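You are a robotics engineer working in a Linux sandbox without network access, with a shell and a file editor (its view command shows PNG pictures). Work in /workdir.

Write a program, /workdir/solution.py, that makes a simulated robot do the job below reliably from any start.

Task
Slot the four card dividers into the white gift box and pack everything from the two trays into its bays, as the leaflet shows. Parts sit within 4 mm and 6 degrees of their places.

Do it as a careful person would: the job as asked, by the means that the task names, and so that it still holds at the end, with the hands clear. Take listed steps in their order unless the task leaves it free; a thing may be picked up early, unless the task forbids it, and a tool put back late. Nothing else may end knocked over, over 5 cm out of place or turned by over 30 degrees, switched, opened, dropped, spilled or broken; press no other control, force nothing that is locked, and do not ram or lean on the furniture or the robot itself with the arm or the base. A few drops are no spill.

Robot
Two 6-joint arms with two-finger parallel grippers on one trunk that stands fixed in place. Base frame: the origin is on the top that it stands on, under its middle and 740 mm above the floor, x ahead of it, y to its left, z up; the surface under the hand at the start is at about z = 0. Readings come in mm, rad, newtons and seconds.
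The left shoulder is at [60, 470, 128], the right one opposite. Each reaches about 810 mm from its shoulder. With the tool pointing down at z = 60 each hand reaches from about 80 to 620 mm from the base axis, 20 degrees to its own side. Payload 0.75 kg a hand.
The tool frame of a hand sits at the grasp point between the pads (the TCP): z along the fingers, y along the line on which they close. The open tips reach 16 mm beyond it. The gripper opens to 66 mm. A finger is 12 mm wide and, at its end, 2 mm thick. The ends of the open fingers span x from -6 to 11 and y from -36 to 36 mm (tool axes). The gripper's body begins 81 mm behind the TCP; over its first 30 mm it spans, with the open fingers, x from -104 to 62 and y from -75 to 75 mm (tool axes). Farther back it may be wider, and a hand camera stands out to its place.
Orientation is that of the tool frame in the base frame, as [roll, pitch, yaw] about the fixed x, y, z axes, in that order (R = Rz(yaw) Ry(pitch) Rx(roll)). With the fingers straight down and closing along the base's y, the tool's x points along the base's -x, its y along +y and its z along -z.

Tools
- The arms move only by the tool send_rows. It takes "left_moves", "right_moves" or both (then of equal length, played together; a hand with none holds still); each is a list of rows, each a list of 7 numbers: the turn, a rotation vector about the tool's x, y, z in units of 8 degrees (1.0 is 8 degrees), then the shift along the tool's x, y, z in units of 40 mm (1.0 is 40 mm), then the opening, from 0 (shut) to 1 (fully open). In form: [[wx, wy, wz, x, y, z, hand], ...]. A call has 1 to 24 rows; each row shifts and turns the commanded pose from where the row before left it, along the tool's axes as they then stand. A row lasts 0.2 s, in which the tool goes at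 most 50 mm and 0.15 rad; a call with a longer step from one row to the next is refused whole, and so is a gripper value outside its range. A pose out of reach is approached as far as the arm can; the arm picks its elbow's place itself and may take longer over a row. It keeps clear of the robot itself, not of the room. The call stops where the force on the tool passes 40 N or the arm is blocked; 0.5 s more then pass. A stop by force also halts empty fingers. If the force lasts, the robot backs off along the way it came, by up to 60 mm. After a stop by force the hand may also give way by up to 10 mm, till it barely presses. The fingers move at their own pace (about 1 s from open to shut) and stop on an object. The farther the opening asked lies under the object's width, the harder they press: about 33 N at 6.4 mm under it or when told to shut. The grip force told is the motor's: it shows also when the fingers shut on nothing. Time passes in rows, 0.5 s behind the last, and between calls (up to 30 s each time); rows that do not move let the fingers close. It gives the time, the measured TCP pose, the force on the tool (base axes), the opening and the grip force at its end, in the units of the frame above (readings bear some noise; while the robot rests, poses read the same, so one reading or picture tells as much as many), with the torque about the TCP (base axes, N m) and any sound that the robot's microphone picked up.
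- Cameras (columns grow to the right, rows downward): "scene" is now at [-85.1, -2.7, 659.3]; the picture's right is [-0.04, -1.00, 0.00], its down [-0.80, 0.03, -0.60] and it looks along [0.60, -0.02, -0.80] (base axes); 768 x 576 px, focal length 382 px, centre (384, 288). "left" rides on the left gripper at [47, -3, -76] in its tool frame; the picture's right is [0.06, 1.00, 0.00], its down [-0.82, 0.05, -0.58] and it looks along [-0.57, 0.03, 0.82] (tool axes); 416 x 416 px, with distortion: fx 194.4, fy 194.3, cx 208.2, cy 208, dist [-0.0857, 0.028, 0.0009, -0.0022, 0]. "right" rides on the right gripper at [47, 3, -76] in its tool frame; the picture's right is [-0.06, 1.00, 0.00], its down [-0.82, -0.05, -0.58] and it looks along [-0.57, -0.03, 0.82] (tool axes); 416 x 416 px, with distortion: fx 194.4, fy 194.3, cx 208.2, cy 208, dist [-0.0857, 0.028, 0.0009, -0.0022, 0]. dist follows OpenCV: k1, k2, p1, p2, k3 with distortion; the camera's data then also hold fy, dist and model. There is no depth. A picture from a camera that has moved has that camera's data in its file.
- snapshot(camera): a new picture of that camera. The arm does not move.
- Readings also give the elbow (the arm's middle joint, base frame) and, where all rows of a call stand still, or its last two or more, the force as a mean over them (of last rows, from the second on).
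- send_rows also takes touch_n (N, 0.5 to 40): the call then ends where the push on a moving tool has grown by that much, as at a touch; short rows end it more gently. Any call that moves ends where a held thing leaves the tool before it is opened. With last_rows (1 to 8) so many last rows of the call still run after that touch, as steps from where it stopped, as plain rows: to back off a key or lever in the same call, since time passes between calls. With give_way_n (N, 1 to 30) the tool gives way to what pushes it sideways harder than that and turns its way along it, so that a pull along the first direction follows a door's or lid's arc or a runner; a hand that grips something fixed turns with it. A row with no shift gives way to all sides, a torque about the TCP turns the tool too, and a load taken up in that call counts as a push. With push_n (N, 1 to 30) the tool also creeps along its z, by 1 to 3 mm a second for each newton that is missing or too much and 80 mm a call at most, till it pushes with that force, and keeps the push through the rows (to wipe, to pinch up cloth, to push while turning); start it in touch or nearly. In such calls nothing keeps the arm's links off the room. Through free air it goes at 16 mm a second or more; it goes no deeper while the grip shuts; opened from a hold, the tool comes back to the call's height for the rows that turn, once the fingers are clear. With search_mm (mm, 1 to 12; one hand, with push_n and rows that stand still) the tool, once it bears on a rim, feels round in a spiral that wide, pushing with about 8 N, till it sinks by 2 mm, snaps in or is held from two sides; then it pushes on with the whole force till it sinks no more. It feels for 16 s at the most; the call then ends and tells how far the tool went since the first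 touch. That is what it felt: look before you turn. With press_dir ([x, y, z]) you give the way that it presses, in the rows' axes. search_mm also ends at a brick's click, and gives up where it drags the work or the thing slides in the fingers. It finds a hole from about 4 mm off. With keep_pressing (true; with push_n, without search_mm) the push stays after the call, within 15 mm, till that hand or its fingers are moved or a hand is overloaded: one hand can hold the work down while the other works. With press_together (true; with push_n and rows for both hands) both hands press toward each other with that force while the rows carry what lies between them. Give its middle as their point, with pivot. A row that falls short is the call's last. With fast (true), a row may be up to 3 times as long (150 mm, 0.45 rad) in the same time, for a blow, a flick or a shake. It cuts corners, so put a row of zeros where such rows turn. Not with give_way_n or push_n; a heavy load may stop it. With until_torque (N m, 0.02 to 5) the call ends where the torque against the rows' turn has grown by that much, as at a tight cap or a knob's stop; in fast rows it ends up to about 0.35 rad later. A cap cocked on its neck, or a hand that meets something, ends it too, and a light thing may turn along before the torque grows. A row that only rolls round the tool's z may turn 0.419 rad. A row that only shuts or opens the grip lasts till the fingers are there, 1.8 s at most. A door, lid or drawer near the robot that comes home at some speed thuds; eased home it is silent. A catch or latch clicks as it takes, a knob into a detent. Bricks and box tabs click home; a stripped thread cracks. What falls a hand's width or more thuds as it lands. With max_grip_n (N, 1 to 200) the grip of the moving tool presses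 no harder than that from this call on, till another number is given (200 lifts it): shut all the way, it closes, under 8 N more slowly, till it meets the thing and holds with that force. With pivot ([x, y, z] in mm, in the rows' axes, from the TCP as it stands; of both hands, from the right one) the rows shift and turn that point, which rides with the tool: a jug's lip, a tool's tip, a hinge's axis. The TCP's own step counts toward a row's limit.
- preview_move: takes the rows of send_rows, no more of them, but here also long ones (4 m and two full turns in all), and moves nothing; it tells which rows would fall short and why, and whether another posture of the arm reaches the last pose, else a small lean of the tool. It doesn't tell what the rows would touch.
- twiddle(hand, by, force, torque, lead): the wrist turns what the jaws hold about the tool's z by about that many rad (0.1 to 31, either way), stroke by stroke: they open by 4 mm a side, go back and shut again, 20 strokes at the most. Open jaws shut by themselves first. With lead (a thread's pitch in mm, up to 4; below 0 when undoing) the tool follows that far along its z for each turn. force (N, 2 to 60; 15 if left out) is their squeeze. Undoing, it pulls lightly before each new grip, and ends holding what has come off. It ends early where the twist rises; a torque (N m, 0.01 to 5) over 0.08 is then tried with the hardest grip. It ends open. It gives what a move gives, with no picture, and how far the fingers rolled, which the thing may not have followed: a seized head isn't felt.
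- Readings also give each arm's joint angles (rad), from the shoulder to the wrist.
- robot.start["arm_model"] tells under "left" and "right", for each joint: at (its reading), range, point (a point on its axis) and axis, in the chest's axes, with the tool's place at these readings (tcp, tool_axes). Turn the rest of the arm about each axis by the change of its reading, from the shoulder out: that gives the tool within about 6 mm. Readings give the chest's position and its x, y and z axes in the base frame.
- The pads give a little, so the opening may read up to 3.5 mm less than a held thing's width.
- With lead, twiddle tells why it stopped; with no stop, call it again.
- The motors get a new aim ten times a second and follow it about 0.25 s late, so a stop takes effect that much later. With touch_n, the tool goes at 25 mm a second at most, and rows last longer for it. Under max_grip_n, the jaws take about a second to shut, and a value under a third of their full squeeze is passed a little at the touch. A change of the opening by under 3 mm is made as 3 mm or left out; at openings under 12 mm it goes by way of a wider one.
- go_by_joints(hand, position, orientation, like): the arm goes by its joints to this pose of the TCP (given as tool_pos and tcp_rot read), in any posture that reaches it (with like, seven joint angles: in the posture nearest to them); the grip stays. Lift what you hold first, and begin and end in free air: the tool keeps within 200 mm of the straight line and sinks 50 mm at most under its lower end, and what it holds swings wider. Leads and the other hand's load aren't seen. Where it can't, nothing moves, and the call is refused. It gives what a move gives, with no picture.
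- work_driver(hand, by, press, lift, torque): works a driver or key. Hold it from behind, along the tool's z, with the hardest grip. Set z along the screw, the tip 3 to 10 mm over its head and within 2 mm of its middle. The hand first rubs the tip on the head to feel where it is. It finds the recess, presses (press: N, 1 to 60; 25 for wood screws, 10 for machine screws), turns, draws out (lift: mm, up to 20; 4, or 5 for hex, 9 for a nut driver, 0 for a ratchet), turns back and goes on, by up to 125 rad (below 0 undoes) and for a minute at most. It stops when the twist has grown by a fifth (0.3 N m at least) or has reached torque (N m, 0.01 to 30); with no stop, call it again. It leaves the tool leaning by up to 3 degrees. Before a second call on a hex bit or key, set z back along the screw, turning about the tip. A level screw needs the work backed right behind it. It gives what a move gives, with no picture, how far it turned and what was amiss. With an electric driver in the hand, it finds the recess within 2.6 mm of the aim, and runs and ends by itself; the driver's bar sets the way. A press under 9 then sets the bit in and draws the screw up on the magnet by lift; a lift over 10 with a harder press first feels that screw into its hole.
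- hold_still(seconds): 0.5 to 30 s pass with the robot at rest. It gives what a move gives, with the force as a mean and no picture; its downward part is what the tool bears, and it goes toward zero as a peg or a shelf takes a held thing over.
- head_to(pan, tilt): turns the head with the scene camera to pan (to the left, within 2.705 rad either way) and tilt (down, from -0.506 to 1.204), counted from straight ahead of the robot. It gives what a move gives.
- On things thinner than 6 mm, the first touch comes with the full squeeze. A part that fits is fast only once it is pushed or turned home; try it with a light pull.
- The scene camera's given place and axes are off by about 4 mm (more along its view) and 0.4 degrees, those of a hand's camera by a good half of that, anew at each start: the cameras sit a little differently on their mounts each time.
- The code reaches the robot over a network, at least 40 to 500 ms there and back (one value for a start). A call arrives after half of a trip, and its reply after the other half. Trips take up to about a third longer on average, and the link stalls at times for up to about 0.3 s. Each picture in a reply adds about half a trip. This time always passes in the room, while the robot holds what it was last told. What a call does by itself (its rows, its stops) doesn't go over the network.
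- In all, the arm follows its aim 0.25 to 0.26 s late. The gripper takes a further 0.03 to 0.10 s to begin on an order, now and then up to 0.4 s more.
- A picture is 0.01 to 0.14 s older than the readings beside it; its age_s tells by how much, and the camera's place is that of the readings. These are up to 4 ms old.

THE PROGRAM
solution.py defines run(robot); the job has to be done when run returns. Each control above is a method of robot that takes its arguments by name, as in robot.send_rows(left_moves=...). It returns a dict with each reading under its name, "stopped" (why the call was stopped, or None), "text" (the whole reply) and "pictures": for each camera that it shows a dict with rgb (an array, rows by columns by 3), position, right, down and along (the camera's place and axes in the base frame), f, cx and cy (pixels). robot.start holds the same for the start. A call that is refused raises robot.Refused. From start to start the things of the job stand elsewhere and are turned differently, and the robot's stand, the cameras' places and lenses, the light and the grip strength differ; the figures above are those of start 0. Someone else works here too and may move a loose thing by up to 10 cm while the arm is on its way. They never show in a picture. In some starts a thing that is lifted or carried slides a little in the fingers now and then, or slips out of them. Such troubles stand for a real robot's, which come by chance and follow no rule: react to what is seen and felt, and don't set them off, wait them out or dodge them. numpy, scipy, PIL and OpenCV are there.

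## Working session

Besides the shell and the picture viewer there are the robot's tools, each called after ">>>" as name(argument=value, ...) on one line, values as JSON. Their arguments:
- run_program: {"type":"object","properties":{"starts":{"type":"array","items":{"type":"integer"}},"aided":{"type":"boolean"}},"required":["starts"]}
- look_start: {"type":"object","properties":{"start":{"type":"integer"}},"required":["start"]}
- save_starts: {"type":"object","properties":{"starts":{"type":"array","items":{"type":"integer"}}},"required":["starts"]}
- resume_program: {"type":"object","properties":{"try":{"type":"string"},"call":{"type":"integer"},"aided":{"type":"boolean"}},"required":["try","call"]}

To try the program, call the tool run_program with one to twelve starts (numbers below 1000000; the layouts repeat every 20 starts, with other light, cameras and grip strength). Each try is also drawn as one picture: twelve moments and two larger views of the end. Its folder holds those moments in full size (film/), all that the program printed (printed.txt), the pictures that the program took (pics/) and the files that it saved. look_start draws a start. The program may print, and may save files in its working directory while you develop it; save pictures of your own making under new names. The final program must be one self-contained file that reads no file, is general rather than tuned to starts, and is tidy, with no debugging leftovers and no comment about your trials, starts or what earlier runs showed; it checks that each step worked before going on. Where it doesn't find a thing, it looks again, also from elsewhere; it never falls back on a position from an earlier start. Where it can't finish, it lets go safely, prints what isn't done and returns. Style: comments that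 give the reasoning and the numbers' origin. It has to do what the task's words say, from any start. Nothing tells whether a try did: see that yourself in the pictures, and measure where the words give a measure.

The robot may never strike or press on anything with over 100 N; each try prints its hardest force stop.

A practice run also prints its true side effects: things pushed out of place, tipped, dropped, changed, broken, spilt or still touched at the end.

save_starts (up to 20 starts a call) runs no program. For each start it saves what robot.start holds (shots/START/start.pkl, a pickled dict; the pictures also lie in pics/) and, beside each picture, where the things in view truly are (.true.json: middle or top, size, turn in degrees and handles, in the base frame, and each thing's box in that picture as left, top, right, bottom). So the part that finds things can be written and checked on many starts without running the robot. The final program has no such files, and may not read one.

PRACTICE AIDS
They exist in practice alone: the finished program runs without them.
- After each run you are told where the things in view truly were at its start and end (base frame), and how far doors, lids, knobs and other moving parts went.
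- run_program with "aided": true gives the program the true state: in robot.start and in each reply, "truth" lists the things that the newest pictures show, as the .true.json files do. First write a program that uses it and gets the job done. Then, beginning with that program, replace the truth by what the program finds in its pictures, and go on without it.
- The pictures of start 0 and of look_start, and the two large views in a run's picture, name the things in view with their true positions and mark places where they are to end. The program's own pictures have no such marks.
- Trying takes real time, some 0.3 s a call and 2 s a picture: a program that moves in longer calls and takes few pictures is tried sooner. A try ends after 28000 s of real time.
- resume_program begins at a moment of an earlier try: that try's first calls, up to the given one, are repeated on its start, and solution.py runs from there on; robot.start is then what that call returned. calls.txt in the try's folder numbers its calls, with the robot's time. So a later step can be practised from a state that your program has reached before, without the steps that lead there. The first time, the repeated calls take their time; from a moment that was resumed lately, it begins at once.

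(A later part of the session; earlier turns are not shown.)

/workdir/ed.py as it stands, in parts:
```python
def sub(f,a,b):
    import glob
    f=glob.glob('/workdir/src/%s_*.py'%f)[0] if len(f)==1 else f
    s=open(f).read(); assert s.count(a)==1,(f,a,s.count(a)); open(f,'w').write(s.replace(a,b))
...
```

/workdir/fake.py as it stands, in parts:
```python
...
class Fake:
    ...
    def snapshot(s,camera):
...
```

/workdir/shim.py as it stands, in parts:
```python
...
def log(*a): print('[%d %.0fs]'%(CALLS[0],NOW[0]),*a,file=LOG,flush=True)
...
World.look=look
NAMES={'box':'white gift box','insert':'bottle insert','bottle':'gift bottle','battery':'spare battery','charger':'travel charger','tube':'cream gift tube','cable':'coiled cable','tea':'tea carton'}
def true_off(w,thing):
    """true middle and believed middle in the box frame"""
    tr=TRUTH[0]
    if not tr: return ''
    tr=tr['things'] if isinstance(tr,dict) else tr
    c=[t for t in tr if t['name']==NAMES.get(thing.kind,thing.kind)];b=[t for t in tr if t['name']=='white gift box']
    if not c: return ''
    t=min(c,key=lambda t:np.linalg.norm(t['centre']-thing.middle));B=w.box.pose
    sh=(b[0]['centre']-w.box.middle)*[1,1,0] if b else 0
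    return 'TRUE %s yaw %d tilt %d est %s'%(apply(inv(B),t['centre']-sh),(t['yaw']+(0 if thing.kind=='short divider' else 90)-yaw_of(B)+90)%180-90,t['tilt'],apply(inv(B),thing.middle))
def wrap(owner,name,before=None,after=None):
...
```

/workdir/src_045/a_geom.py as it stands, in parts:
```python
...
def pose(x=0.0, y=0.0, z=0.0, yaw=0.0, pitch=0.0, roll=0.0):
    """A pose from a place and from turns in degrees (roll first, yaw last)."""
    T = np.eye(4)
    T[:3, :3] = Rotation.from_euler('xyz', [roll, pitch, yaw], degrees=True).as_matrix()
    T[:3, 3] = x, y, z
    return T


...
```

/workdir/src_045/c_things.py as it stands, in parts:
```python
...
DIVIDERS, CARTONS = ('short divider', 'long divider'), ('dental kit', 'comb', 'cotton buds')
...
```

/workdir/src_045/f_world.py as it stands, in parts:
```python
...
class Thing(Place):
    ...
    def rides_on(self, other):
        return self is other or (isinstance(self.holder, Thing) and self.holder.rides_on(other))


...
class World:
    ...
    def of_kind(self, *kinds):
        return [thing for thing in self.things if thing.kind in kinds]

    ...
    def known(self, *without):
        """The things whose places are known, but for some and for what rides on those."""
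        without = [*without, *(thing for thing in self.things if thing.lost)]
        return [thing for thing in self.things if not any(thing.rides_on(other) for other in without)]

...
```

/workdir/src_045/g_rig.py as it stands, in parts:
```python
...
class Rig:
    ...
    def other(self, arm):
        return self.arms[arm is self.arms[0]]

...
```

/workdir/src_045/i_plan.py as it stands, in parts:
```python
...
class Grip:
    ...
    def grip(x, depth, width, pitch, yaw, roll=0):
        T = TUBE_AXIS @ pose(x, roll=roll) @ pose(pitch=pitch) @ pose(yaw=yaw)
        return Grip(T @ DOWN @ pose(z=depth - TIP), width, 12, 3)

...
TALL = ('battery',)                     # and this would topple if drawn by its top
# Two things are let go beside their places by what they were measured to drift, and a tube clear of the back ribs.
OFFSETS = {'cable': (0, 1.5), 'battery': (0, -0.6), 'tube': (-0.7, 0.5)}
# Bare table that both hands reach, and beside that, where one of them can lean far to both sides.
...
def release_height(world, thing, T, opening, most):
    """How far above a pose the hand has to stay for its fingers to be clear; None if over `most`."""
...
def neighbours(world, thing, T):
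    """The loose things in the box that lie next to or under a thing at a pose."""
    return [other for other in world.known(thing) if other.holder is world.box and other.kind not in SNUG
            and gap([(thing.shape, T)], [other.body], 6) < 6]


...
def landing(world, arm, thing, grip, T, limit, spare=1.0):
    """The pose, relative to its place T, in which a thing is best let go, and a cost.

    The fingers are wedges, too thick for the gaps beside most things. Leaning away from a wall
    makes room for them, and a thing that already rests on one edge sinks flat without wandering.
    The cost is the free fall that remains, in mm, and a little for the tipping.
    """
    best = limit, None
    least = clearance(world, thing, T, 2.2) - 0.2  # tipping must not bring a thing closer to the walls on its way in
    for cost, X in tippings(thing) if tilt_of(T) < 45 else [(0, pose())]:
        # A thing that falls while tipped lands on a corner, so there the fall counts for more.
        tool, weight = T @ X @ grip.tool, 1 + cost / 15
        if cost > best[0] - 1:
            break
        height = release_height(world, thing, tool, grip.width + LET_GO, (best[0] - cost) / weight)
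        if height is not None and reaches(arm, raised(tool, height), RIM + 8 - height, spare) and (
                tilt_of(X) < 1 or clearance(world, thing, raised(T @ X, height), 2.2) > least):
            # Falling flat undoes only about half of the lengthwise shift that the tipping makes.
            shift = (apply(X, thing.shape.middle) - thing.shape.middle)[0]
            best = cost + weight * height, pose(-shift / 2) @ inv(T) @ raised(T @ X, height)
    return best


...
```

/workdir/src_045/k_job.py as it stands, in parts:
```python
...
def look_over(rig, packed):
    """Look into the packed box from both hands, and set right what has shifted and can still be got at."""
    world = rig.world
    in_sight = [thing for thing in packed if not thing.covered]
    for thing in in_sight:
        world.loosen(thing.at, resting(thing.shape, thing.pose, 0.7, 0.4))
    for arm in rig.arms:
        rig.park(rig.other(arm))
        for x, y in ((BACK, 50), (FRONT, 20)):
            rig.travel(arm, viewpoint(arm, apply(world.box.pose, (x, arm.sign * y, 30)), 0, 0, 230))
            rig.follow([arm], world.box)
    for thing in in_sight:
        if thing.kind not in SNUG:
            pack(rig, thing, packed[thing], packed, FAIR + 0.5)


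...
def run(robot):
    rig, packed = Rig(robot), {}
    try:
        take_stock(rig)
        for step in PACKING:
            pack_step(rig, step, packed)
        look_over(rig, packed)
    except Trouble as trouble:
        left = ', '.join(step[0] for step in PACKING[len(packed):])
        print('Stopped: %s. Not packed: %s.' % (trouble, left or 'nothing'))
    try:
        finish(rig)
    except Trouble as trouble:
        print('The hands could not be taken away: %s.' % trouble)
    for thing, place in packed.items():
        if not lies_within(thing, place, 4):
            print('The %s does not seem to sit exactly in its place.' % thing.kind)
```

>>> resume_program(try="045_start82", call=933, aided=true)

```text
start 82: the program ran to its end; ended at 1747 s after 4 calls; force stops 0; side effects: none; picture: runs/049_start82/film.png
truly, at the start (base frame, mm): white gift box middle [323.0, -42.0, 31.0], turned -90.0 degrees; short divider middle [433.0, 265.0, 22.0], turned -87.0 degrees; short divider middle [401.0, 263.0, 22.0], turned -87.0 degrees; short divider middle [369.0, 261.0, 22.0], turned -87.0 degrees; long divider middle [465.0, 266.0, 22.0], turned -87.0 degrees; bottle insert middle [255.0, 168.0, 19.0], turned -87.0 degrees; gift bottle middle [252.0, -422.0, 46.0], turned -91.0 degrees; gift bottle middle [251.0, -482.0, 46.0], turned -91.0 degrees; spare battery middle [272.0, 365.0, 36.0], turned -87.0 degrees; travel charger middle [313.0, 251.0, 16.0], turned -87.0 degrees; cream gift tube middle [425.0, -272.0, 18.0], turned -91.0 degrees; spare battery middle [275.0, 307.0, 36.0], turned -87.0 degrees; travel charger middle [249.0, 248.0, 16.0], turned -87.0 degrees; cream gift tube middle [424.0, -336.0, 18.0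], turned -91.0 degrees; coiled cable middle [321.0, 171.0, 13.0], turned 3.0 degrees; tea carton middle [323.0, -453.0, 19.0], turned -1.0 degrees
truly, at the end (base frame, mm): white gift box middle [315.0, -41.0, 31.0], turned -89.0 degrees; short divider middle [313.0, 41.0, 22.0], turned 2.0 degrees; short divider middle [315.0, -7.0, 22.0], turned 1.0 degrees; short divider middle [317.0, -98.0, 22.0], turned 1.0 degrees; long divider middle [287.0, -41.0, 22.0], turned -89.0 degrees; bottle insert middle [258.0, -135.0, 19.0], turned -88.0 degrees; gift bottle middle [252.0, -422.0, 46.0], turned -91.0 degrees; gift bottle middle [251.0, -482.0, 46.0], turned -91.0 degrees; travel charger middle [254.0, 61.0, 16.0], turned -87.0 degrees; cream gift tube middle [344.0, 66.0, 18.0], turned -88.0 degrees; travel charger middle [253.0, 16.0, 16.0], turned -88.0 degrees; cream gift tube middle [346.0, 18.0, 18.0], turned -88.0 degrees; tea carton middle [323.0, -453.0, 19.0], turned -1.0 degrees; dental kit carton middle [348.0, -21.0, 13.0], turned -89.0 degrees; comb carton middle [349.0, -51.0, 13.0], turned -89.0 degrees; cotton bud carton middle [345.0, -81.0, 13.0], turned -88.0 degrees
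scene 16 [('dental kit carton', [348.0, -21.0, 13.0], -89.0, [27.0, 111.0, 17.0]), ('comb carton', [349.0, -51.0, 13.0], -89.0, [27.0, 111.0, 17.0]), ('cotton bud carton', [345.0, -81.0, 13.0], -88.0, [27.0, 111.0, 17.0])]
left 16 [('dental kit carton', [348.0, -21.0, 13.0], -89.0, [27.0, 111.0, 17.0]), ('comb carton', [349.0, -51.0, 13.0], -89.0, [27.0, 111.0, 17.0]), ('cotton bud carton', [345.0, -81.0, 13.0], -88.0, [27.0, 111.0, 17.0])]
right 16 [('dental kit carton', [348.0, -21.0, 13.0], -89.0, [27.0, 111.0, 17.0]), ('comb carton', [349.0, -51.0, 13.0], -89.0, [27.0, 111.0, 17.0]), ('cotton bud carton', [345.0, -81.0, 13.0], -88.0, [27.0, 111.0, 17.0])]
```

```bash
cd /workdir && diff -r src src_045 && echo same && ls runs | tail -4 && cat ev.py && sed -n 1,60p src/c_things.py | cut -c1-140
```

```text
same
fake_start1
fake_start2
fake_start3
fake_start4
"""ev.py run : true end offsets from the targets (aided runs: last look's truth)"""
import sys,glob,pickle,numpy as np,re
T={'short divider':[(0,81.3),(0,34.3),(0,-56.8)],'long divider':[(-27.5,0)],'bottle insert':[(-60.75,-92.65)],'gift bottle':[(-60.75,-108.75),(-60.75,-76.55)],'spare battery':[(33.25,-108.2),(33.25,-76.2)],'travel charger':[(-60.75,104.9),(-60.75,57.8)],'cream gift tube':[(33.25,104.9),(33.25,57.8)],'coiled cable':[(-60.75,10)],'tea carton':[(-60.75,-32.5)]}
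S={'short divider':'sd','long divider':'ld','bottle insert':'ins','gift bottle':'bot','spare battery':'bat','travel charger':'chg','cream gift tube':'tube','coiled cable':'cab','tea carton':'tea'}
def rep(name,things,yaw=None):
    b=[t for t in things if t[0]=='white gift box'][0]
    if yaw is None: yaw=np.mean([t[2]+(0 if t[0]=='short divider' else 90) for t in things if 'divider' in t[0] or t is b]+[b[2]+90]*2)
    a=np.radians(yaw);R=np.array([[np.cos(a),np.sin(a)],[-np.sin(a),np.cos(a)]]);out=[];worst=0
    for n in T:
      for q in T[n]:
        c=[(R@(np.array(t[1][:2])-b[1][:2])-q,t) for t in things if t[0]==n]
        if not c: out.append(S[n]+' ?');continue
        d,t=min(c,key=lambda x:np.linalg.norm(x[0]));dy=(t[2]+(0 if n=='short divider' else 90)-yaw+90)%180-90
        e=np.linalg.norm(d);worst=max(worst,e)
        if e>1.5 or abs(dy)>2.5 and S[n]!='bot': out.append('%s(%.1f,%.1f%s)%s'%(S[n],*d,' %d°'%round(dy) if abs(dy)>2.5 else '','!!' if e>4 else '!' if e>3 else ''))
    print(name,'worst %.1f'%worst,' '.join(out))
if __name__=='__main__':
  for run in sorted(glob.glob('runs/%s_start*'%sys.argv[1]),key=lambda s:int(s.split('start')[1])):
    f=sorted(glob.glob(run+'/look*.npz'))[-1];d=pickle.loads(np.load(f)['d'].tobytes());tr=d['truth']
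    if not tr: continue
    tr=tr['things'] if isinstance(tr,dict) else tr
    L=[t for t in d['after']['things'] if t['kind']=='box'][0]['local']
    rep(run[5:],[(t['name'],np.array(t['centre']),t['yaw']) for t in tr],np.degrees(np.arctan2(L[1,0],L[0,0])))


# ----------------------------------------------------------------------------
# The kit. Sizes are measured from close pictures. Each frame has its origin in the middle of
# the thing's underside, with the axes it has in the packed box: x to the back, y to the left.
# ----------------------------------------------------------------------------
WHITE, BOARD, CARD, BLACK = (235, 230, 220), (255, 246, 230), (215, 185, 140), (45, 43, 40)
BOX_X, BOX_Y, RIM, WALL = 95.0, 129.5, 62.0, 2.5
FLOOR = 4.0                                   # of the box and of the trays
SLOTS_Y, SLOT_X = (81.3, 34.3, -56.8), -27.5  # the middles between the pairs of guide ribs
CARD_TOP = FLOOR + 36
HOLES = (-16.1, 16.1)                         # of the insert
RACK_PITCH = 32.3                             # from one divider to the next, on their tray
LEAFLET = 500.0                               # its stand begins behind the trays, this far from the robot


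def box_shape():
    x, y = BOX_X - WALL, BOX_Y - WALL
    solids = [block((-x, x), (-y, y), (0, FLOOR), (205, 198, 185), spacing=20)]
    for s in (-1, 1):
        solids += [block((s * x, s * BOX_X), (-BOX_Y, BOX_Y), (0, RIM), BOARD),
                   block((-BOX_X, BOX_X), (s * y, s * BOX_Y), (0, RIM), BOARD)]
        for k in (-1, 1):
            solids += [block((s * x, s * (x - 3)), (slot + 2.4 * k, slot + 4.8 * k), (FLOOR, CARD_TOP), WHITE)
                       for slot in SLOTS_Y]
            solids.append(block((SLOT_X + 2.4 * k, SLOT_X + 4.8 * k), (s * y, s * (y - 3)), (FLOOR, CARD_TOP), WHITE))
    return Shape(solids)


def tray_shape(with_rack=False):
    """The rack holds each of the four dividers between two pairs of low posts."""
    solids = [block((-139, 139), (-139, 139), (0, FLOOR), (98, 88, 78), spacing=20)]
    for s in (-1, 1):
        solids += [block((s * 133.2, s * 140), (-137, 137), (0, 11), (92, 64, 45), 2, 4),
                   block((-137, 137), (s * 133.2, s * 140), (0, 11), (92, 64, 45), 2, 4)]
        solids += [block((x + 2 * s, x + 6 * s), (y - 6, y + 6), (FLOOR, 16), (92, 64, 45), spacing=4)
                   for x in 115 - RACK_PITCH * np.arange(4 * with_rack) for y in (62, -73)]
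    return Shape(solids)


def short_divider_shape():
    """It has a notch from above, with a flared mouth, where the long divider crosses."""
    solids = [block((-91.3, 91.3), (-1.5, 1.5), (0, 18), CARD)]
    for s in (-1, 1):
        side = [(s * 91.3, 1), (s * 91.3, 36), (SLOT_X + s * 2.2, 1), (SLOT_X + s * 2.2, 33), (SLOT_X + s * 3.9, 36)]
        solids.append(Solid([(x, y, z) for x, z in side for y in (-1.5, 1.5)], CARD))
    return Shape(solids, tolerance=0.07)


def long_divider_shape():
    """It has three slits from below."""
    ends = [126] + [slot + s * 2.2 for slot in SLOTS_Y for s in (1, -1)] + [-126]
    return Shape([block((-1.5, 1.5), (-126, 126), (18, 36), CARD)]
                 + [block((-1.5, 1.5), ends[i:i + 2], (0, 35), CARD) for i in (0, 2, 4, 6)], tolerance=0.07)


TUBE_AXIS = pose(1.3, 0, 10.2, pitch=4.9)  # as it lies, it slopes down from the cap to the crimp


def tube_shape():
```

```bash
cd /workdir && python3 - <<'E'
from ed import sub
sub('i',"""# Two things are let go beside their places by what they were measured to drift, and a tube clear of the back ribs.
OFFSETS = {'cable': (0, 1.5), 'battery': (0, -0.6), 'tube': (-0.7, 0.5)}""","""# The cable is let go beside its place by what it drifts as it sinks flat, and a tube clear of the back ribs.
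OFFSETS = {'cable': (0, 1.5), 'tube': (-0.5, 0.5)}""")
sub('i',"""    best = limit, None
    least = clearance""","""    best = limit, None
    # A tall neighbour jumps at a touch of the opening fingers, and can't be drawn back: they stay well clear of it.
    opening = grip.width + LET_GO + 6 * (thing.kind in TALL)
    least = clearance""")
sub('i',"release_height(world, thing, tool, grip.width + LET_GO, (best","release_height(world, thing, tool, opening, (best")
sub('i','''    """The loose things in the box that lie next to or under a thing at a pose."""
    return [other for other in world.known(thing) if other.holder is world.box and other.kind not in SNUG
            and gap(''','''    """The loose things in the box that lie open next to or under a thing at a pose."""
    return [other for other in world.known(thing) if other.holder is world.box and other.kind not in SNUG
            and not other.covered and gap(''')
sub('k',"""        for step in PACKING:
            pack_step""","""        for step in PACKING:
            if step[3] and not any(thing.covered for thing in packed):  # the last chance for the lower layer
                look_over(rig, packed)
            pack_step""")
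sub('k',"Look into the packed box from both hands","Look into the box from both hands")
sub('shim.py',"'tea':'tea carton'}","'tea':'tea carton','dental kit':'dental kit carton','comb':'comb carton','cotton buds':'cotton bud carton'}")
sub('shim.py',"c=[t for t in tr if t['name']==NAMES.get(thing.kind,thing.kind)]","c=[t for t in tr if NAMES.get(thing.kind,thing.kind) in t['name']]")
open('away.py','w').write('''
# dev: with the head turned away the truth lists reach the cartons and towels
STEP=[0];AWAY=[False];_pic=Rig.picture
wrap(None,'pack_step',lambda rig,step,packed:STEP.__setitem__(0,PACKING.index(step)))
def picture(self,arm):
    if arm is None and AWAY[0]:
        p,t=self.robot.start['head pan, tilt'];self.robot.head_to(pan=p,tilt=t);AWAY[0]=False
    r=_pic(self,arm)
    if arm is None and STEP[0] in (9,10,11,13,14,15):
        self.robot.head_to(pan=0,tilt=-0.4);self.robot.snapshot(camera='scene');AWAY[0]=True
    return r
Rig.picture=picture
def _all(r,s,rig,a,t,*d,**k):
    if AWAY[0] and not isinstance(t.holder,Arm) and t.rides_on(rig.world.box):
        for o in rig.world.of_kind(*CARTONS,'towel'):
            if o.holder is rig.world.box: log('  ALL',o.kind[:5],'%.2f/%d'%(o.match,o.points),true_off(rig.world,o))
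wrap(Rig,'follow',None,_all)
''')
E
python3 build.py shim.py away.py; sed -n 60,98p src/c_things.py | cut -c1-140
```

```text
def tube_shape():
    profiles = [(-56, 11), (-55.3, 11.7), (-38.2, 11.7), (-37, 11.2)], [(-37, 11.2), (-34.2, 12.05)]
    cap, shoulder = ([(x, u, v) for x, r in profile for u, v in ring(r, r)] for profile in profiles)
    crimp = list(itertools.product([56], (-19.7, 19.7), (-0.2, 0.2)))
    return Shape([Solid(apply(TUBE_AXIS, cap), BLACK), Solid(apply(TUBE_AXIS, shoulder + crimp), WHITE)])


def cable_shape():
    """An oval coil of twelve pieces with a black strap across it. As a spiral, it is thicker on one side."""
    def section(turn):
        way = np.array([np.cos(turn), np.sin(turn)])
        outer, inner = (27.5, 18.5) * way + (0, 1), (20, 12) * way + (0.5, -1)
        return [(*spot, z) for side, top in ((outer, outer - way), (inner, inner + way))
                for spot, z in ((top, 1), (side, 3), (side, 14.5), (top, 16.5))]
    coil = [Solid(section(k * np.pi / 6) + section((k + 1) * np.pi / 6), (225, 218, 198)) for k in range(12)]
    return Shape(coil + [block((-4.9, 4.9), (-19.3, 19.3), (0.7, 17.3), BLACK, 2)])


def brick(length, width, height, colour, round_off=0.0):
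    return block((-length / 2, length / 2), (-width / 2, width / 2), (0, height), colour, round_off)


def towel_shape():
    towel = brick(108, 40.6, 18, (255, 250, 240), 4)
    band = [(x, y * 1.01, z * 1.01) for x in (-12, 12) for _, y, z in towel.points]
    return Shape([towel, Solid(band, (210, 168, 110))])


SHAPES = {
    'box': box_shape(),
    'tray': tray_shape(),
    'tray with rack': tray_shape(with_rack=True),
    'short divider': short_divider_shape(),
    'long divider': long_divider_shape(),
    'tube': tube_shape(),
    'charger': Shape([brick(48, 32.3, 24, WHITE, 2.1)]),
    # The insert's two holes are drawn as dark discs.
    'insert': Shape([brick(54, 66, 30, (215, 188, 140))]
                    + [turned([(15.5, 29), (15.5, 30.1)], (95, 75, 50), y) for y in HOLES]),
```

>>> run_program(starts=[82,930,931,932], aided=true)

```text
start 82: the program ran to its end; ended at 2790 s after 1515 calls; force stops 0; side effects: none; picture: runs/050_start82/film.png
truly, at the start (base frame, mm): white gift box middle [323.0, -42.0, 31.0], turned -90.0 degrees; short divider middle [433.0, 265.0, 22.0], turned -87.0 degrees; short divider middle [401.0, 263.0, 22.0], turned -87.0 degrees; short divider middle [369.0, 261.0, 22.0], turned -87.0 degrees; long divider middle [465.0, 266.0, 22.0], turned -87.0 degrees; bottle insert middle [255.0, 168.0, 19.0], turned -87.0 degrees; gift bottle middle [252.0, -422.0, 46.0], turned -91.0 degrees; gift bottle middle [251.0, -482.0, 46.0], turned -91.0 degrees; spare battery middle [272.0, 365.0, 36.0], turned -87.0 degrees; travel charger middle [313.0, 251.0, 16.0], turned -87.0 degrees; cream gift tube middle [425.0, -272.0, 18.0], turned -91.0 degrees; spare battery middle [275.0, 307.0,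 36.0], turned -87.0 degrees; travel charger middle [249.0, 248.0, 16.0], turned -87.0 degrees; cream gift tube middle [424.0, -336.0, 18.0], turned -91.0 degrees; coiled cable middle [321.0, 171.0, 13.0], turned 3.0 degrees; tea carton middle [323.0, -453.0, 19.0], turned -1.0 degrees
truly, at the end (base frame, mm): white gift box middle [315.0, -41.0, 31.0], turned -89.0 degrees; short divider middle [313.0, 41.0, 22.0], turned 1.0 degrees; short divider middle [314.0, -6.0, 22.0], turned 1.0 degrees; short divider middle [316.0, -97.0, 22.0], turned 1.0 degrees; long divider middle [287.0, -41.0, 22.0], turned -89.0 degrees; bottle insert middle [254.0, -134.0, 19.0], turned -91.0 degrees; gift bottle middle [254.0, -151.0, 46.0], turned -90.0 degrees; gift bottle middle [253.0, -118.0, 46.0], turned -91.0 degrees; spare battery middle [350.0, -116.0, 36.0], turned -89.0 degrees; travel charger middle [254.0, 62.0, 16.0], turned -88.0 degrees; cream gift tube middle [346.0, 63.0, 18.0], turned -89.0 degrees; spare battery middle [351.0, -149.0, 36.0], turned -89.0 degrees; travel charger middle [252.0, 17.0, 16.0], turned -89.0 degrees; cream gift tube middle [347.0, 17.0, 18.0], turned -87.0 degrees; coiled cable middle [255.0, -32.0, 13.0], turned -90.0 degrees; tea carton middle [255.0, -73.0, 19.0], turned -89.0 degrees

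start 930: the program ran to its end; ended at 2254 s after 1419 calls; force stops 0; side effects: none; picture: runs/050_start930/film.png
truly, at the start (base frame, mm): white gift box middle [323.0, -10.0, 31.0], turned -93.0 degrees; short divider middle [440.0, 284.0, 22.0], turned -89.0 degrees; short divider middle [408.0, 283.0, 22.0], turned -89.0 degrees; short divider middle [376.0, 283.0, 22.0], turned -89.0 degrees; long divider middle [472.0, 284.0, 22.0], turned -89.0 degrees; bottle insert middle [259.0, 194.0, 19.0], turned -89.0 degrees; gift bottle middle [247.0, -376.0, 46.0], turned -93.0 degrees; gift bottle middle [243.0, -436.0, 46.0], turned -93.0 degrees; spare battery middle [283.0, 390.0, 36.0], turned -89.0 degrees; travel charger middle [320.0, 274.0, 16.0], turned -89.0 degrees; cream gift tube middle [427.0, -234.0, 18.0], turned -93.0 degrees; spare battery middle [283.0, 332.0, 36.0], turned -89.0 degrees; travel charger middle [256.0, 274.0, 16.0], turned -89.0 degrees; cream gift tube middle [423.0, -298.0, 18.0], turned -93.0 degrees; coiled cable middle [325.0, 194.0, 13.0], turned 1.0 degrees; tea carton middle [317.0, -411.0, 19.0], turned -3.0 degrees
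truly, at the end (base frame, mm): white gift box middle [324.0, -9.0, 31.0], turned -92.0 degrees; short divider middle [327.0, 72.0, 22.0], turned -2.0 degrees; short divider middle [325.0, 25.0, 22.0], turned -2.0 degrees; short divider middle [321.0, -66.0, 22.0], turned -3.0 degrees; long divider middle [297.0, -8.0, 22.0], turned -92.0 degrees; bottle insert middle [260.0, -99.0, 19.0], turned -95.0 degrees; gift bottle middle [258.0, -114.0, 46.0], turned -93.0 degrees; gift bottle middle [262.0, -83.0, 46.0], turned -92.0 degrees; spare battery middle [354.0, -87.0, 36.0], turned -92.0 degrees; travel charger middle [268.0, 97.0, 16.0], turned -92.0 degrees; cream gift tube middle [361.0, 95.0, 18.0], turned -91.0 degrees; spare battery middle [353.0, -119.0, 36.0], turned -92.0 degrees; travel charger middle [265.0, 52.0, 16.0], turned -92.0 degrees; cream gift tube middle [359.0, 48.0, 18.0], turned -92.0 degrees; coiled cable middle [263.0, 3.0, 13.0], turned -92.0 degrees; tea carton middle [261.0, -38.0, 19.0], turned -92.0 degrees

start 931: the program ran to its end; ended at 2416 s after 1466 calls; force stops 0; side effects: none; picture: runs/050_start931/film.png
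truly, at the start (base frame, mm): white gift box middle [318.0, -70.0, 31.0], turned -93.0 degrees; short divider middle [440.0, 265.0, 22.0], turned -90.0 degrees; short divider middle [408.0, 265.0, 22.0], turned -90.0 degrees; short divider middle [376.0, 265.0, 22.0], turned -90.0 degrees; long divider middle [473.0, 265.0, 22.0], turned -90.0 degrees; bottle insert middle [258.0, 177.0, 19.0], turned -90.0 degrees; gift bottle middle [249.0, -418.0, 46.0], turned -90.0 degrees; gift bottle middle [249.0, -478.0, 46.0], turned -90.0 degrees; spare battery middle [284.0, 373.0, 36.0], turned -90.0 degrees; travel charger middle [320.0, 257.0, 16.0], turned -90.0 degrees; cream gift tube middle [418.0, -264.0, 18.0], turned -90.0 degrees; spare battery middle [284.0, 315.0, 36.0], turned -90.0 degrees; travel charger middle [256.0, 257.0, 16.0], turned -90.0 degrees; cream gift tube middle [419.0, -328.0, 18.0], turned -90.0 degrees; coiled cable middle [324.0, 177.0, 13.0], turned 0.0 degrees; tea carton middle [321.0, -448.0, 19.0], turned 0.0 degrees
truly, at the end (base frame, mm): white gift box middle [315.0, -68.0, 31.0], turned -93.0 degrees; short divider middle [320.0, 13.0, 22.0], turned -3.0 degrees; short divider middle [317.0, -33.0, 22.0], turned -3.0 degrees; short divider middle [311.0, -125.0, 22.0], turned -4.0 degrees; long divider middle [287.0, -66.0, 22.0], turned -94.0 degrees; bottle insert middle [250.0, -156.0, 19.0], turned -94.0 degrees; gift bottle middle [249.0, -172.0, 46.0], turned -93.0 degrees; gift bottle middle [251.0, -141.0, 46.0], turned -94.0 degrees; spare battery middle [343.0, -145.0, 36.0], turned -94.0 degrees; travel charger middle [261.0, 40.0, 16.0], turned -94.0 degrees; cream gift tube middle [353.0, 36.0, 18.0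], turned -93.0 degrees; spare battery middle [342.0, -177.0, 36.0], turned -94.0 degrees; travel charger middle [257.0, -7.0, 16.0], turned -94.0 degrees; cream gift tube middle [350.0, -12.0, 18.0], turned -94.0 degrees; coiled cable middle [256.0, -55.0, 13.0], turned -97.0 degrees; tea carton middle [252.0, -95.0, 19.0], turned -94.0 degrees

start 932: the program ran to its end; ended at 3075 s after 1554 calls; force stops 0; side effects: none; picture: runs/050_start932/film.png
truly, at the start (base frame, mm): white gift box middle [316.0, -52.0, 31.0], turned -95.0 degrees; short divider middle [440.0, 265.0, 22.0], turned -90.0 degrees; short divider middle [408.0, 265.0, 22.0], turned -90.0 degrees; short divider middle [376.0, 265.0, 22.0], turned -90.0 degrees; long divider middle [473.0, 265.0, 22.0], turned -90.0 degrees; bottle insert middle [258.0, 177.0, 19.0], turned -90.0 degrees; gift bottle middle [258.0, -400.0, 46.0], turned -87.0 degrees; gift bottle middle [261.0, -460.0, 46.0], turned -87.0 degrees; spare battery middle [284.0, 373.0, 36.0], turned -90.0 degrees; travel charger middle [320.0, 257.0, 16.0], turned -90.0 degrees; cream gift tube middle [421.0, -239.0, 18.0], turned -87.0 degrees; spare battery middle [284.0, 315.0, 36.0], turned -90.0 degrees; travel charger middle [256.0, 257.0, 16.0], turned -90.0 degrees; cream gift tube middle [424.0, -303.0, 18.0], turned -87.0 degrees; coiled cable middle [324.0, 177.0, 13.0], turned 0.0 degrees; tea carton middle [332.0, -426.0, 19.0], turned 3.0 degrees
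truly, at the end (base frame, mm): white gift box middle [315.0, -52.0, 31.0], turned -94.0 degrees; short divider middle [322.0, 29.0, 22.0], turned -4.0 degrees; short divider middle [317.0, -17.0, 22.0], turned -4.0 degrees; short divider middle [311.0, -108.0, 22.0], turned -5.0 degrees; long divider middle [288.0, -49.0, 22.0], turned -94.0 degrees; bottle insert middle [248.0, -139.0, 19.0], turned -95.0 degrees; gift bottle middle [245.0, -154.0, 46.0], turned -94.0 degrees; gift bottle middle [249.0, -123.0, 46.0], turned -95.0 degrees; spare battery middle [343.0, -130.0, 36.0], turned -95.0 degrees; travel charger middle [262.0, 57.0, 16.0], turned -94.0 degrees; cream gift tube middle [356.0, 51.0, 18.0], turned -94.0 degrees; spare battery middle [340.0, -162.0, 36.0], turned -94.0 degrees; travel charger middle [258.0, 11.0, 16.0], turned -94.0 degrees; cream gift tube middle [352.0, 4.0, 18.0], turned -94.0 degrees; coiled cable middle [255.0, -37.0, 13.0], turned -92.0 degrees; tea carton middle [252.0, -78.0, 19.0], turned -95.0 degrees
```

```bash
cd /workdir; python3 ev.py 050; cat > t111.py <<'E'
import sys,glob,re,numpy as np,collections
np.set_printoptions(precision=1,suppress=True,linewidth=200)
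TG={'denta':[(33.25,17.75)],'comb':[(33.25,-11.25)],'cotto':[(33.25,-40.25)],'towel':[(33.25,9.75),(33.25,-32.25)]}
E=collections.defaultdict(list)
for run in sorted(glob.glob('runs/%s_start*'%sys.argv[1])):
    last={};big=[]
    for l in open(run+'/log.txt'):
        m=re.match(r'\[(\d+).*ALL (\w+) (\S+) TRUE \[(.*?)\].* est \[(.*?)\]',l)
        if m:
            t,e=(np.array(m[k].split(),float) for k in (4,5))
            if np.linalg.norm(t-e)>15: continue
            E[m[2]].append(e-t);q=min(TG[m[2]],key=lambda q:abs(q[1]-t[1]));last[m[2],q[1]]=t[:2]-q
            if np.abs(e-t)[:2].max()>1.6: big.append('%s %s %s %s'%(m[1],m[2],m[3],(e-t)[:2]))
    print(run[5:],' '.join('%s%s'%(k[0],v) for k,v in last.items()),'\n   est err:',big)
for k,v in E.items(): print(k,len(v),np.mean(v,0),np.std(v,0))
E
python3 t111.py 050; grep -c TROUBLE runs/050_start*/log.txt; grep -E "ALL cotto|ease cotton|drag|PLACED co|EASED|CHASED co" runs/050_start82/log.txt | sed -E 's/ +/ /g' | cut -c1-120 | head -50
```

```text
050_start82 worst 2.4 ins(-1.6,0.6) bot(-1.9,-0.3) bot(-2.4,0.5) chg(1.3,-1.0) chg(-1.4,1.1) tube(-0.7,-1.4)
050_start930 worst 1.9 ins(0.2,0.3 -3°) bot(-1.3,1.4) bot(1.6,0.3) tea(-1.1,1.2)
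050_start931 worst 3.1 ins(2.1,0.3) bot(2.3,0.3) bot(2.1,-0.8) bat(1.4,1.4) chg(-1.4,-1.1) tube(-2.7,1.5)! tube(-2.3,0.5) cab(1.0,-1.2 -3°)
050_start932 worst 1.8 bot(-0.9,1.5) cab(-0.3,0.2 3°) tea(0.0,1.6)
050_start82 denta[0.  1.8] cotto[ 0.  -0.2] comb[-0.4  2.8] towel[-0.1 -2.2] 
   est err: ['1139 denta 0.14/26 [-1.2 -2.4]', '1139 comb 0.56/63 [ 0.5 -2.3]', '1144 denta 0.15/28 [-1.1 -2.4]', '1144 comb 0.56/64 [ 0.6 -2.2]', '1163 comb 0.18/58 [ 0.5 -4.2]', '1211 comb 0.65/13 [ 0.5 -4.2]']
050_start930 denta[-0.9  1.4] cotto[-0.8 -1.5] comb[-1.   3.5] 
   est err: ['1001 denta 0.83/70 [-0.5 -1.8]', '1059 denta 0.48/58 [ 0.3 -1.8]', '1101 comb 0.27/68 [ 1.2 -3.1]', '1143 comb 0.75/14 [ 1.2 -3.1]']
050_start931 denta[-1.6  2.6] cotto[-1.2  1.5] comb[-1.6  3.5] towel[-0.8 -2.3] 
   est err: ['796 cotto 0.78/111 [ 2.  -0.4]', '842 cotto 0.77/105 [ 1.9 -1. ]', '847 cotto 0.73/101 [ 1.8 -0.6]', '998 denta 0.91/45 [ 0.8 -1.9]', '1000 denta 0.78/44 [ 0.8 -1.8]', '1049 denta 0.64/16 [ 0.4 -1.6]', '1054 denta 0.53/61 [ 0.9 -2.5]', '1072 denta 0.28/21 [-0.1 -2.5]', '1077 denta 0.31/16 [-0.1 -2.4]', '1098 denta 0.65/11 [ 0.9 -3.2]', '1098 comb 0.35/54 [ 1.  -2.8]', '1103 denta 0.73/14 [ 0.9 -3.2]', '1103 comb 0.38/62 [ 0.9 -2.7]', '1122 denta 0.63/14 [ 0.9 -3.1]', '1122 comb 0.27/62 [ 0.9 -3.7]', '1188 denta 0.66/18 [ 0.9 -3.1]', '1188 comb 0.58/19 [ 0.9 -3.7]']
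050_start932 denta[0.2 2.1] cotto[-1.   1.9] comb[3.5 2.2] towel[-5.9  0.4] 
   est err: ['1235 comb 0.00/0 [ 1.3 -2.9]', '1235 towel 0.69/178 [ 2.  -0.7]', '1240 comb 0.19/7 [ 1.3 -2.9]', '1260 comb 0.19/15 [-3.6 -3.3]']
denta 91 [-0.1 -0.7 -0.4] [0.6 0.9 0.3]
cotto 60 [ 0.1 -0.4 -0.7] [0.9 0.4 0.2]
comb 56 [ 0.3 -1.3 -0. ] [0.8 1.1 0.2]
towel 3 [ 1.1 -0.3 -0.5] [0.8 0.3 0.1]
runs/050_start82/log.txt:0
runs/050_start930/log.txt:1
runs/050_start931/log.txt:1
runs/050_start932/log.txt:1
[496 942s] drag [ 2.1 -2.2 0. ] -0.0 went [ 1.4 -2.8 -0. ]
[501 948s] EASED tube 0.72/152 [-0.6 -0.3 -0.2 0. -0. 1.6]
[745 1388s] drag [1.3 3.3 0. ] 0.2 went [ 2.1 2.9 -0. ]
[750 1394s] EASED dental kit 0.60/129 [-0.7 0.4 0.2 -0. 0. -0.1]
[799 1482s] ALL cotto 0.81/154 TRUE [ 31.4 -37.5 13. ] yaw 0 tilt 0 est [ 31.4 -38.3 12.2]
[799 1482s] PLACED cotton buds 0.81/154 [-0.4 2. -0. 0. 0. -0.1]
[799 1482s] == ease cotton buds [-1.9 2. -0. 0. 0. -0.1]
[804 1495s] ALL cotto 0.73/173 TRUE [ 31.4 -37.5 13. ] yaw 0 tilt 0 est [ 32.3 -38.2 12.2]
[823 1534s] drag [ 1. -2.1 0. ] 0.1 went [ 1.2 -2.6 -0. ]
[828 1540s] ALL cotto 0.73/170 TRUE [ 33.4 -39.5 13. ] yaw 0 tilt 0 est [ 32.6 -39.8 12.2]
[828 1540s] EASED cotton buds 0.73/170 [-0.7 0.4 -0. -0.1 0.1 -0.2]
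[833 1552s] ALL cotto 0.79/133 TRUE [ 33.3 -39.5 13. ] yaw 0 tilt 0 est [ 32.6 -39.7 12.2]
[848 1583s] drag [ 0.1 0.9 -0. ] 0.1 went [0.5 1.3 0. ]
[853 1589s] ALL cotto 0.82/132 TRUE [ 33.3 -39.5 13. ] yaw 0 tilt 0 est [ 32.7 -39.7 12.2]
[853 1589s] EASED dental kit 0.61/121 [-0.1 -1.4 -0. 0. 0.1 -0.2]
[853 1589s] == ease cotton buds [ 0.2 2.1 -0. -0.1 0.1 0.1]
[858 1602s] ALL cotto 0.74/176 TRUE [ 33.3 -39.5 13. ] yaw 0 tilt 0 est [ 32.6 -39.7 12.2]
[873 1632s] drag [-0.1 -2.1 0. ] 0.0 went [-0.6 -1.9 0. ]
[878 1638s] ALL cotto 0.76/172 TRUE [ 33.4 -41.5 13. ] yaw 0 tilt 0 est [ 32.3 -41.2 12.3]
[878 1638s] EASED cotton buds 0.76/172 [-0.1 0.5 0. -0.1 -0. 0.1]
[925 1721s] ALL cotto 0.81/159 TRUE [ 33.3 -41.5 13. ] yaw 0 tilt 0 est [ 32.2 -41.5 12.3]
[925 1721s] PLACED comb 0.74/176 [-0.5 -1.4 0.2 -0. 0.1 0.2]
[1060 1977s] ALL cotto 0.73/43 
[1063 1987s] ALL cotto 0.99/33 TRUE [ 33.4 -41.4 12.9] yaw 0 tilt 0 est [ 32.1 -41.9 12.1]
[1065 1990s] ALL cotto 0.80/27 TRUE [ 33.4 -41.5 12.9] yaw 0 tilt 0 est [ 32.1 -41.8 12.1]
[1068 1999s] ALL cotto 0.60/79 TRUE [ 33.3 -41.5 12.9] yaw 0 tilt 0 est [ 32. -41. 12.1]
[1070 2002s] ALL cotto 0.63/46 TRUE [ 33.4 -41.5 12.9] yaw 0 tilt 0 est [ 32. -41.2 12.1]
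[1115 2075s] ALL cotto 0.81/92 TRUE [ 33.4 -41.4 13. ] yaw 0 tilt 0 est [ 32.4 -41.7 12.2]
[1120 2088s] ALL cotto 0.85/119 
[1134 2117s] drag [-0. 2.3 -0. ] -0.0 went [ 0.3 2.5 -0. ]
[1139 2123s] ALL cotto 0.89/121 
[1139 2123s] EASED towel 0.89/225 [ 0.1 -1.2 -0. 0. 0.3 -0.1]
[1144 2136s] ALL cotto 0.87/125 
[1158 2166s] drag [-1.1 2.8 0. ] 0.1 went [-0.2 3. 0. ]
[1163 2172s] ALL cotto 0.86/130 TRUE [ 33.4 -40.5 13. ] yaw 0 tilt 0 est [ 32.4 -41.6 12.1]
[1163 2172s] EASED towel 0.85/221 [ 0.4 -0.1 -0.2 0.1 0.2 -0.4]
[1211 2252s] ALL cotto 0.22/16 TRUE [ 33.3 -40.5 13. ] yaw 0 tilt 0 est [ 32.2 -41.4 12. ]
```

```bash
cd /workdir && for s in 82 930 931 932; do echo == $s; sed -n '/CHECKPOINT 14/,/CHECKPOINT 16/p' runs/050_start$s/log.txt | grep -E "CHECKP|== take|release|inspect z [23]|PLACED|EASED|drag|TROUBLE|opened TRUE" | sed -E 's/ +/ /g; s/ [0-9]+s\]/]/; s/ inhand.*//' | cut -c1-130; done; grep -h TROUBLE runs/050_start*/log.txt | cut -c1-150
```

```text
== 82
[1070] CHECKPOINT 14
[1070] == take towel right [ 287.9 -278.8 12.7] grip [ 0. 0. 24.] [ 0.8 0.2 -1.4] w 41
[1087] release [ 0. -0.8 5.7 16. -0. 0. ] bottom 21.1 at [33.2 9.8 20.5]
[1108] inspect z 21.4 off [-0. 0.6 -0. 0.2 -0.1 -0.1] miss 0.7 slid 0.1
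[1110] opened TRUE [33.1 8.5 30.1] yaw 0 tilt 0 est [33.7 6.6 35.2]
[1115] PLACED towel 0.86/231 [-0. -2.2 0.1 -0. 0.2 0.1]
[1134] drag [-0. 2.3 -0. ] -0.0 went [ 0.3 2.5 -0. ]
[1139] EASED towel 0.89/225 [ 0.1 -1.2 -0. 0. 0.3 -0.1]
[1139] CHECKPOINT 15
[1158] drag [-1.1 2.8 0. ] 0.1 went [-0.2 3. 0. ]
[1163] EASED towel 0.85/221 [ 0.4 -0.1 -0.2 0.1 0.2 -0.4]
[1163] == take towel right [ 286.3 -347.8 13.2] grip [ 0. 0. 24.] [-0.2 0.5 -0.9] w 41
[1181] release [ 0. -0. 14.6 0. 0. 0. ] bottom 35.0 at [ 33.2 -32.2 20.5]
[1204] inspect z 36.3 off [ 0.4 0.7 0.1 -0.2 0.2 -0.1] miss 0.9 slid 0.1
[1211] PLACED towel 0.91/233 [ 0.9 0.2 -0.2 -0. 0.3 -0.3]
[1211] CHECKPOINT 16
== 930
[1008] CHECKPOINT 14
[1008] == take towel right [ 289.4 -235.6 12.7] grip [-2.2 0. 23.8] [ 0.4 -7.9 -3.1] w 41
[1027] release [ 0. -0.8 5.7 16. 0. 0. ] bottom 21.0 at [33.2 9.8 20.5]
[1047] inspect z 21.1 off [-0.1 -0.4 0.2 -0.3 0.2 -0.1] miss 0.5 slid 0.1
[1054] PLACED towel 0.89/232 [ 0.4 -2.5 -0. -0. 0.1 -0.1]
[1073] drag [-0.5 2.4 0. ] 0.1 went [ 0. 2.4 -0. ]
[1078] EASED towel 0.87/233 [ 0.4 -0.9 -0.1 0. 0.1 -0.1]
[1078] CHECKPOINT 15
[1096] drag [-1.1 2.4 0. ] 0.1 went [-0. 2.7 -0. ]
[1101] EASED towel 0.90/226 [ 1.2 0.1 -0.2 0.1 0.2 -0.2]
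[1101] == take towel right [ 285.7 -305. 13. ] grip [ 0. 0. 24.] [-0.2 0.3 -3.2] w 41
[1119] release [-0. -0. 14.6 0. 0. 0. ] bottom 35.0 at [ 33.2 -32.2 20.5]
[1136] inspect z 32.9 off [ 0.2 -0.1 0.3 -0.3 0.3 0.3] miss 0.4 slid 0.1
[1143] PLACED towel 0.90/230 [-0.1 -0.3 -0.1 -0. 0.2 0.3]
[1143] CHECKPOINT 16
== 931
[1005] CHECKPOINT 14
[1005] == take towel right [ 273.9 -276.3 13.1] grip [ 0. 0. 24.] [ 1.1 0.2 -0.2] w 41
[1022] release [ 0. -0.8 5.7 16. 0. 0. ] bottom 21.2 at [33.2 9.8 20.5]
[1042] inspect z 22.3 off [ 0.1 -0.5 0.3 -0.1 0.1 -0.3] miss 0.8 slid 0.1
[1044] opened TRUE [32.5 7.4 30.1] yaw 0 tilt 0 est [32.8 5.9 34.5]
[1049] PLACED towel 0.87/228 [ 0.3 -2.5 -0. 0. 0.2 -0.1]
[1067] drag [0. 2.5 0. ] 0.2 went [0.2 2.3 0. ]
[1072] EASED towel 0.82/225 [ 0.1 -1.2 -0. -0. 0.2 -0.1]
[1072] CHECKPOINT 15
[1093] drag [-0.8 2.6 0. ] 0.1 went [-0.5 2.6 -0. ]
[1098] EASED towel 0.87/221 [-0.1 -1.2 -0. 0. 0.2 -0.1]
[1117] drag [0.1 1.2 0. ] 0.1 went [ 0.2 1.5 -0. ]
[1122] EASED towel 0.84/219 [ 0.1 -0.2 -0.1 -0. 0.2 -0.1]
[1122] == take towel right [ 274. -346.4 13.4] grip [ 0. 0. 24.] [ 0.3 0.5 -0.1] w 41
[1130] TROUBLE the towel has moved
[1143] == take towel right [ 340. -358.7 13.1] grip [ 0. 0. 24.] [-0. -0. 0.2] w 41
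[1160] release [ 0.3 -0. 17.7 -0. -15. -0. ] bottom 24.8 at [ 33.2 -32.2 20.5]
[1181] inspect z 25.7 off [-0.5 0.1 0.1 0.2 -0. -0.1] miss 0.5 slid 0.1
[1183] opened TRUE [32.3 11.3 30.1] yaw 1 tilt 0 est [ 30.1 -32.8 45.6]
[1188] PLACED towel 0.90/237 [ 0.8 -0.1 -0.1 -0. 0.1 -0.1]
[1188] CHECKPOINT 16
== 932
[1088] CHECKPOINT 14
[1088] == take towel right [ 282.4 -253. 13.2] grip [ 0. 0. 24.] [1.3 0.2 2.7] w 41
[1105] release [ 0. -0.4 4.3 12. 0. -0. ] bottom 21.0 at [33.2 9.8 20.5]
[1126] inspect z 20.9 off [-0.4 -0.3 0.1 -0.3 0.2 0.1] miss 0.5 slid 0.1
[1133] PLACED towel 0.86/232 [-0.6 -1.3 0.1 -0. 0.2 0.2]
[1133] CHECKPOINT 15
[1152] drag [ 0.3 2.6 -0. ] -0.2 went [0.2 2.4 0. ]
[1157] EASED towel 0.89/224 [-0.8 -2.3 0.1 -0.1 0.3 0.2]
[1174] drag [ 1. 2.1 -0. ] -0.1 went [1.3 1.9 0. ]
[1179] EASED towel 0.88/222 [ 0.3 -0.7 0. -0.1 0.2 0.2]
[1179] == take towel right [ 285.6 -322.4 13.3] grip [ 0. 0. 24.] [0.2 0.2 2.8] w 41
[1197] release [ 0.3 -0. 17.4 -0. -15. 0. ] bottom 24.5 at [ 33.2 -32.2 20.5]
[1219] inspect z 38.3 off [ -6.3 0.1 -12.1 -0. 15.1 -1. ] miss 5.0 slid 14.9
[1228] inspect z 23.0 off [ 0.1 -0.4 0.3 -0.1 -0.3 0.1] miss 0.4 slid 0.2
[1230] opened TRUE [ 33.8 -33.4 29.9] yaw 0 tilt 0 est [ 31. -32.5 45.3]
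[1235] PLACED towel 0.90/219 [ 1.4 -0.5 -0.1 0. 0.1 -0.1]
[1255] drag [ 5. -0.4 0. ] 0.5 went [ 6.7 -0.2 0. ]
[1260] EASED towel 0.90/222 [ 0.5 0.3 -0. -0. 0.2 -0.1]
[1260] CHECKPOINT 16
[325 517s] TROUBLE the tube is not where it should be
[1130 1891s] TROUBLE the towel has moved
[597 1186s] TROUBLE the insert is not where it should be
```

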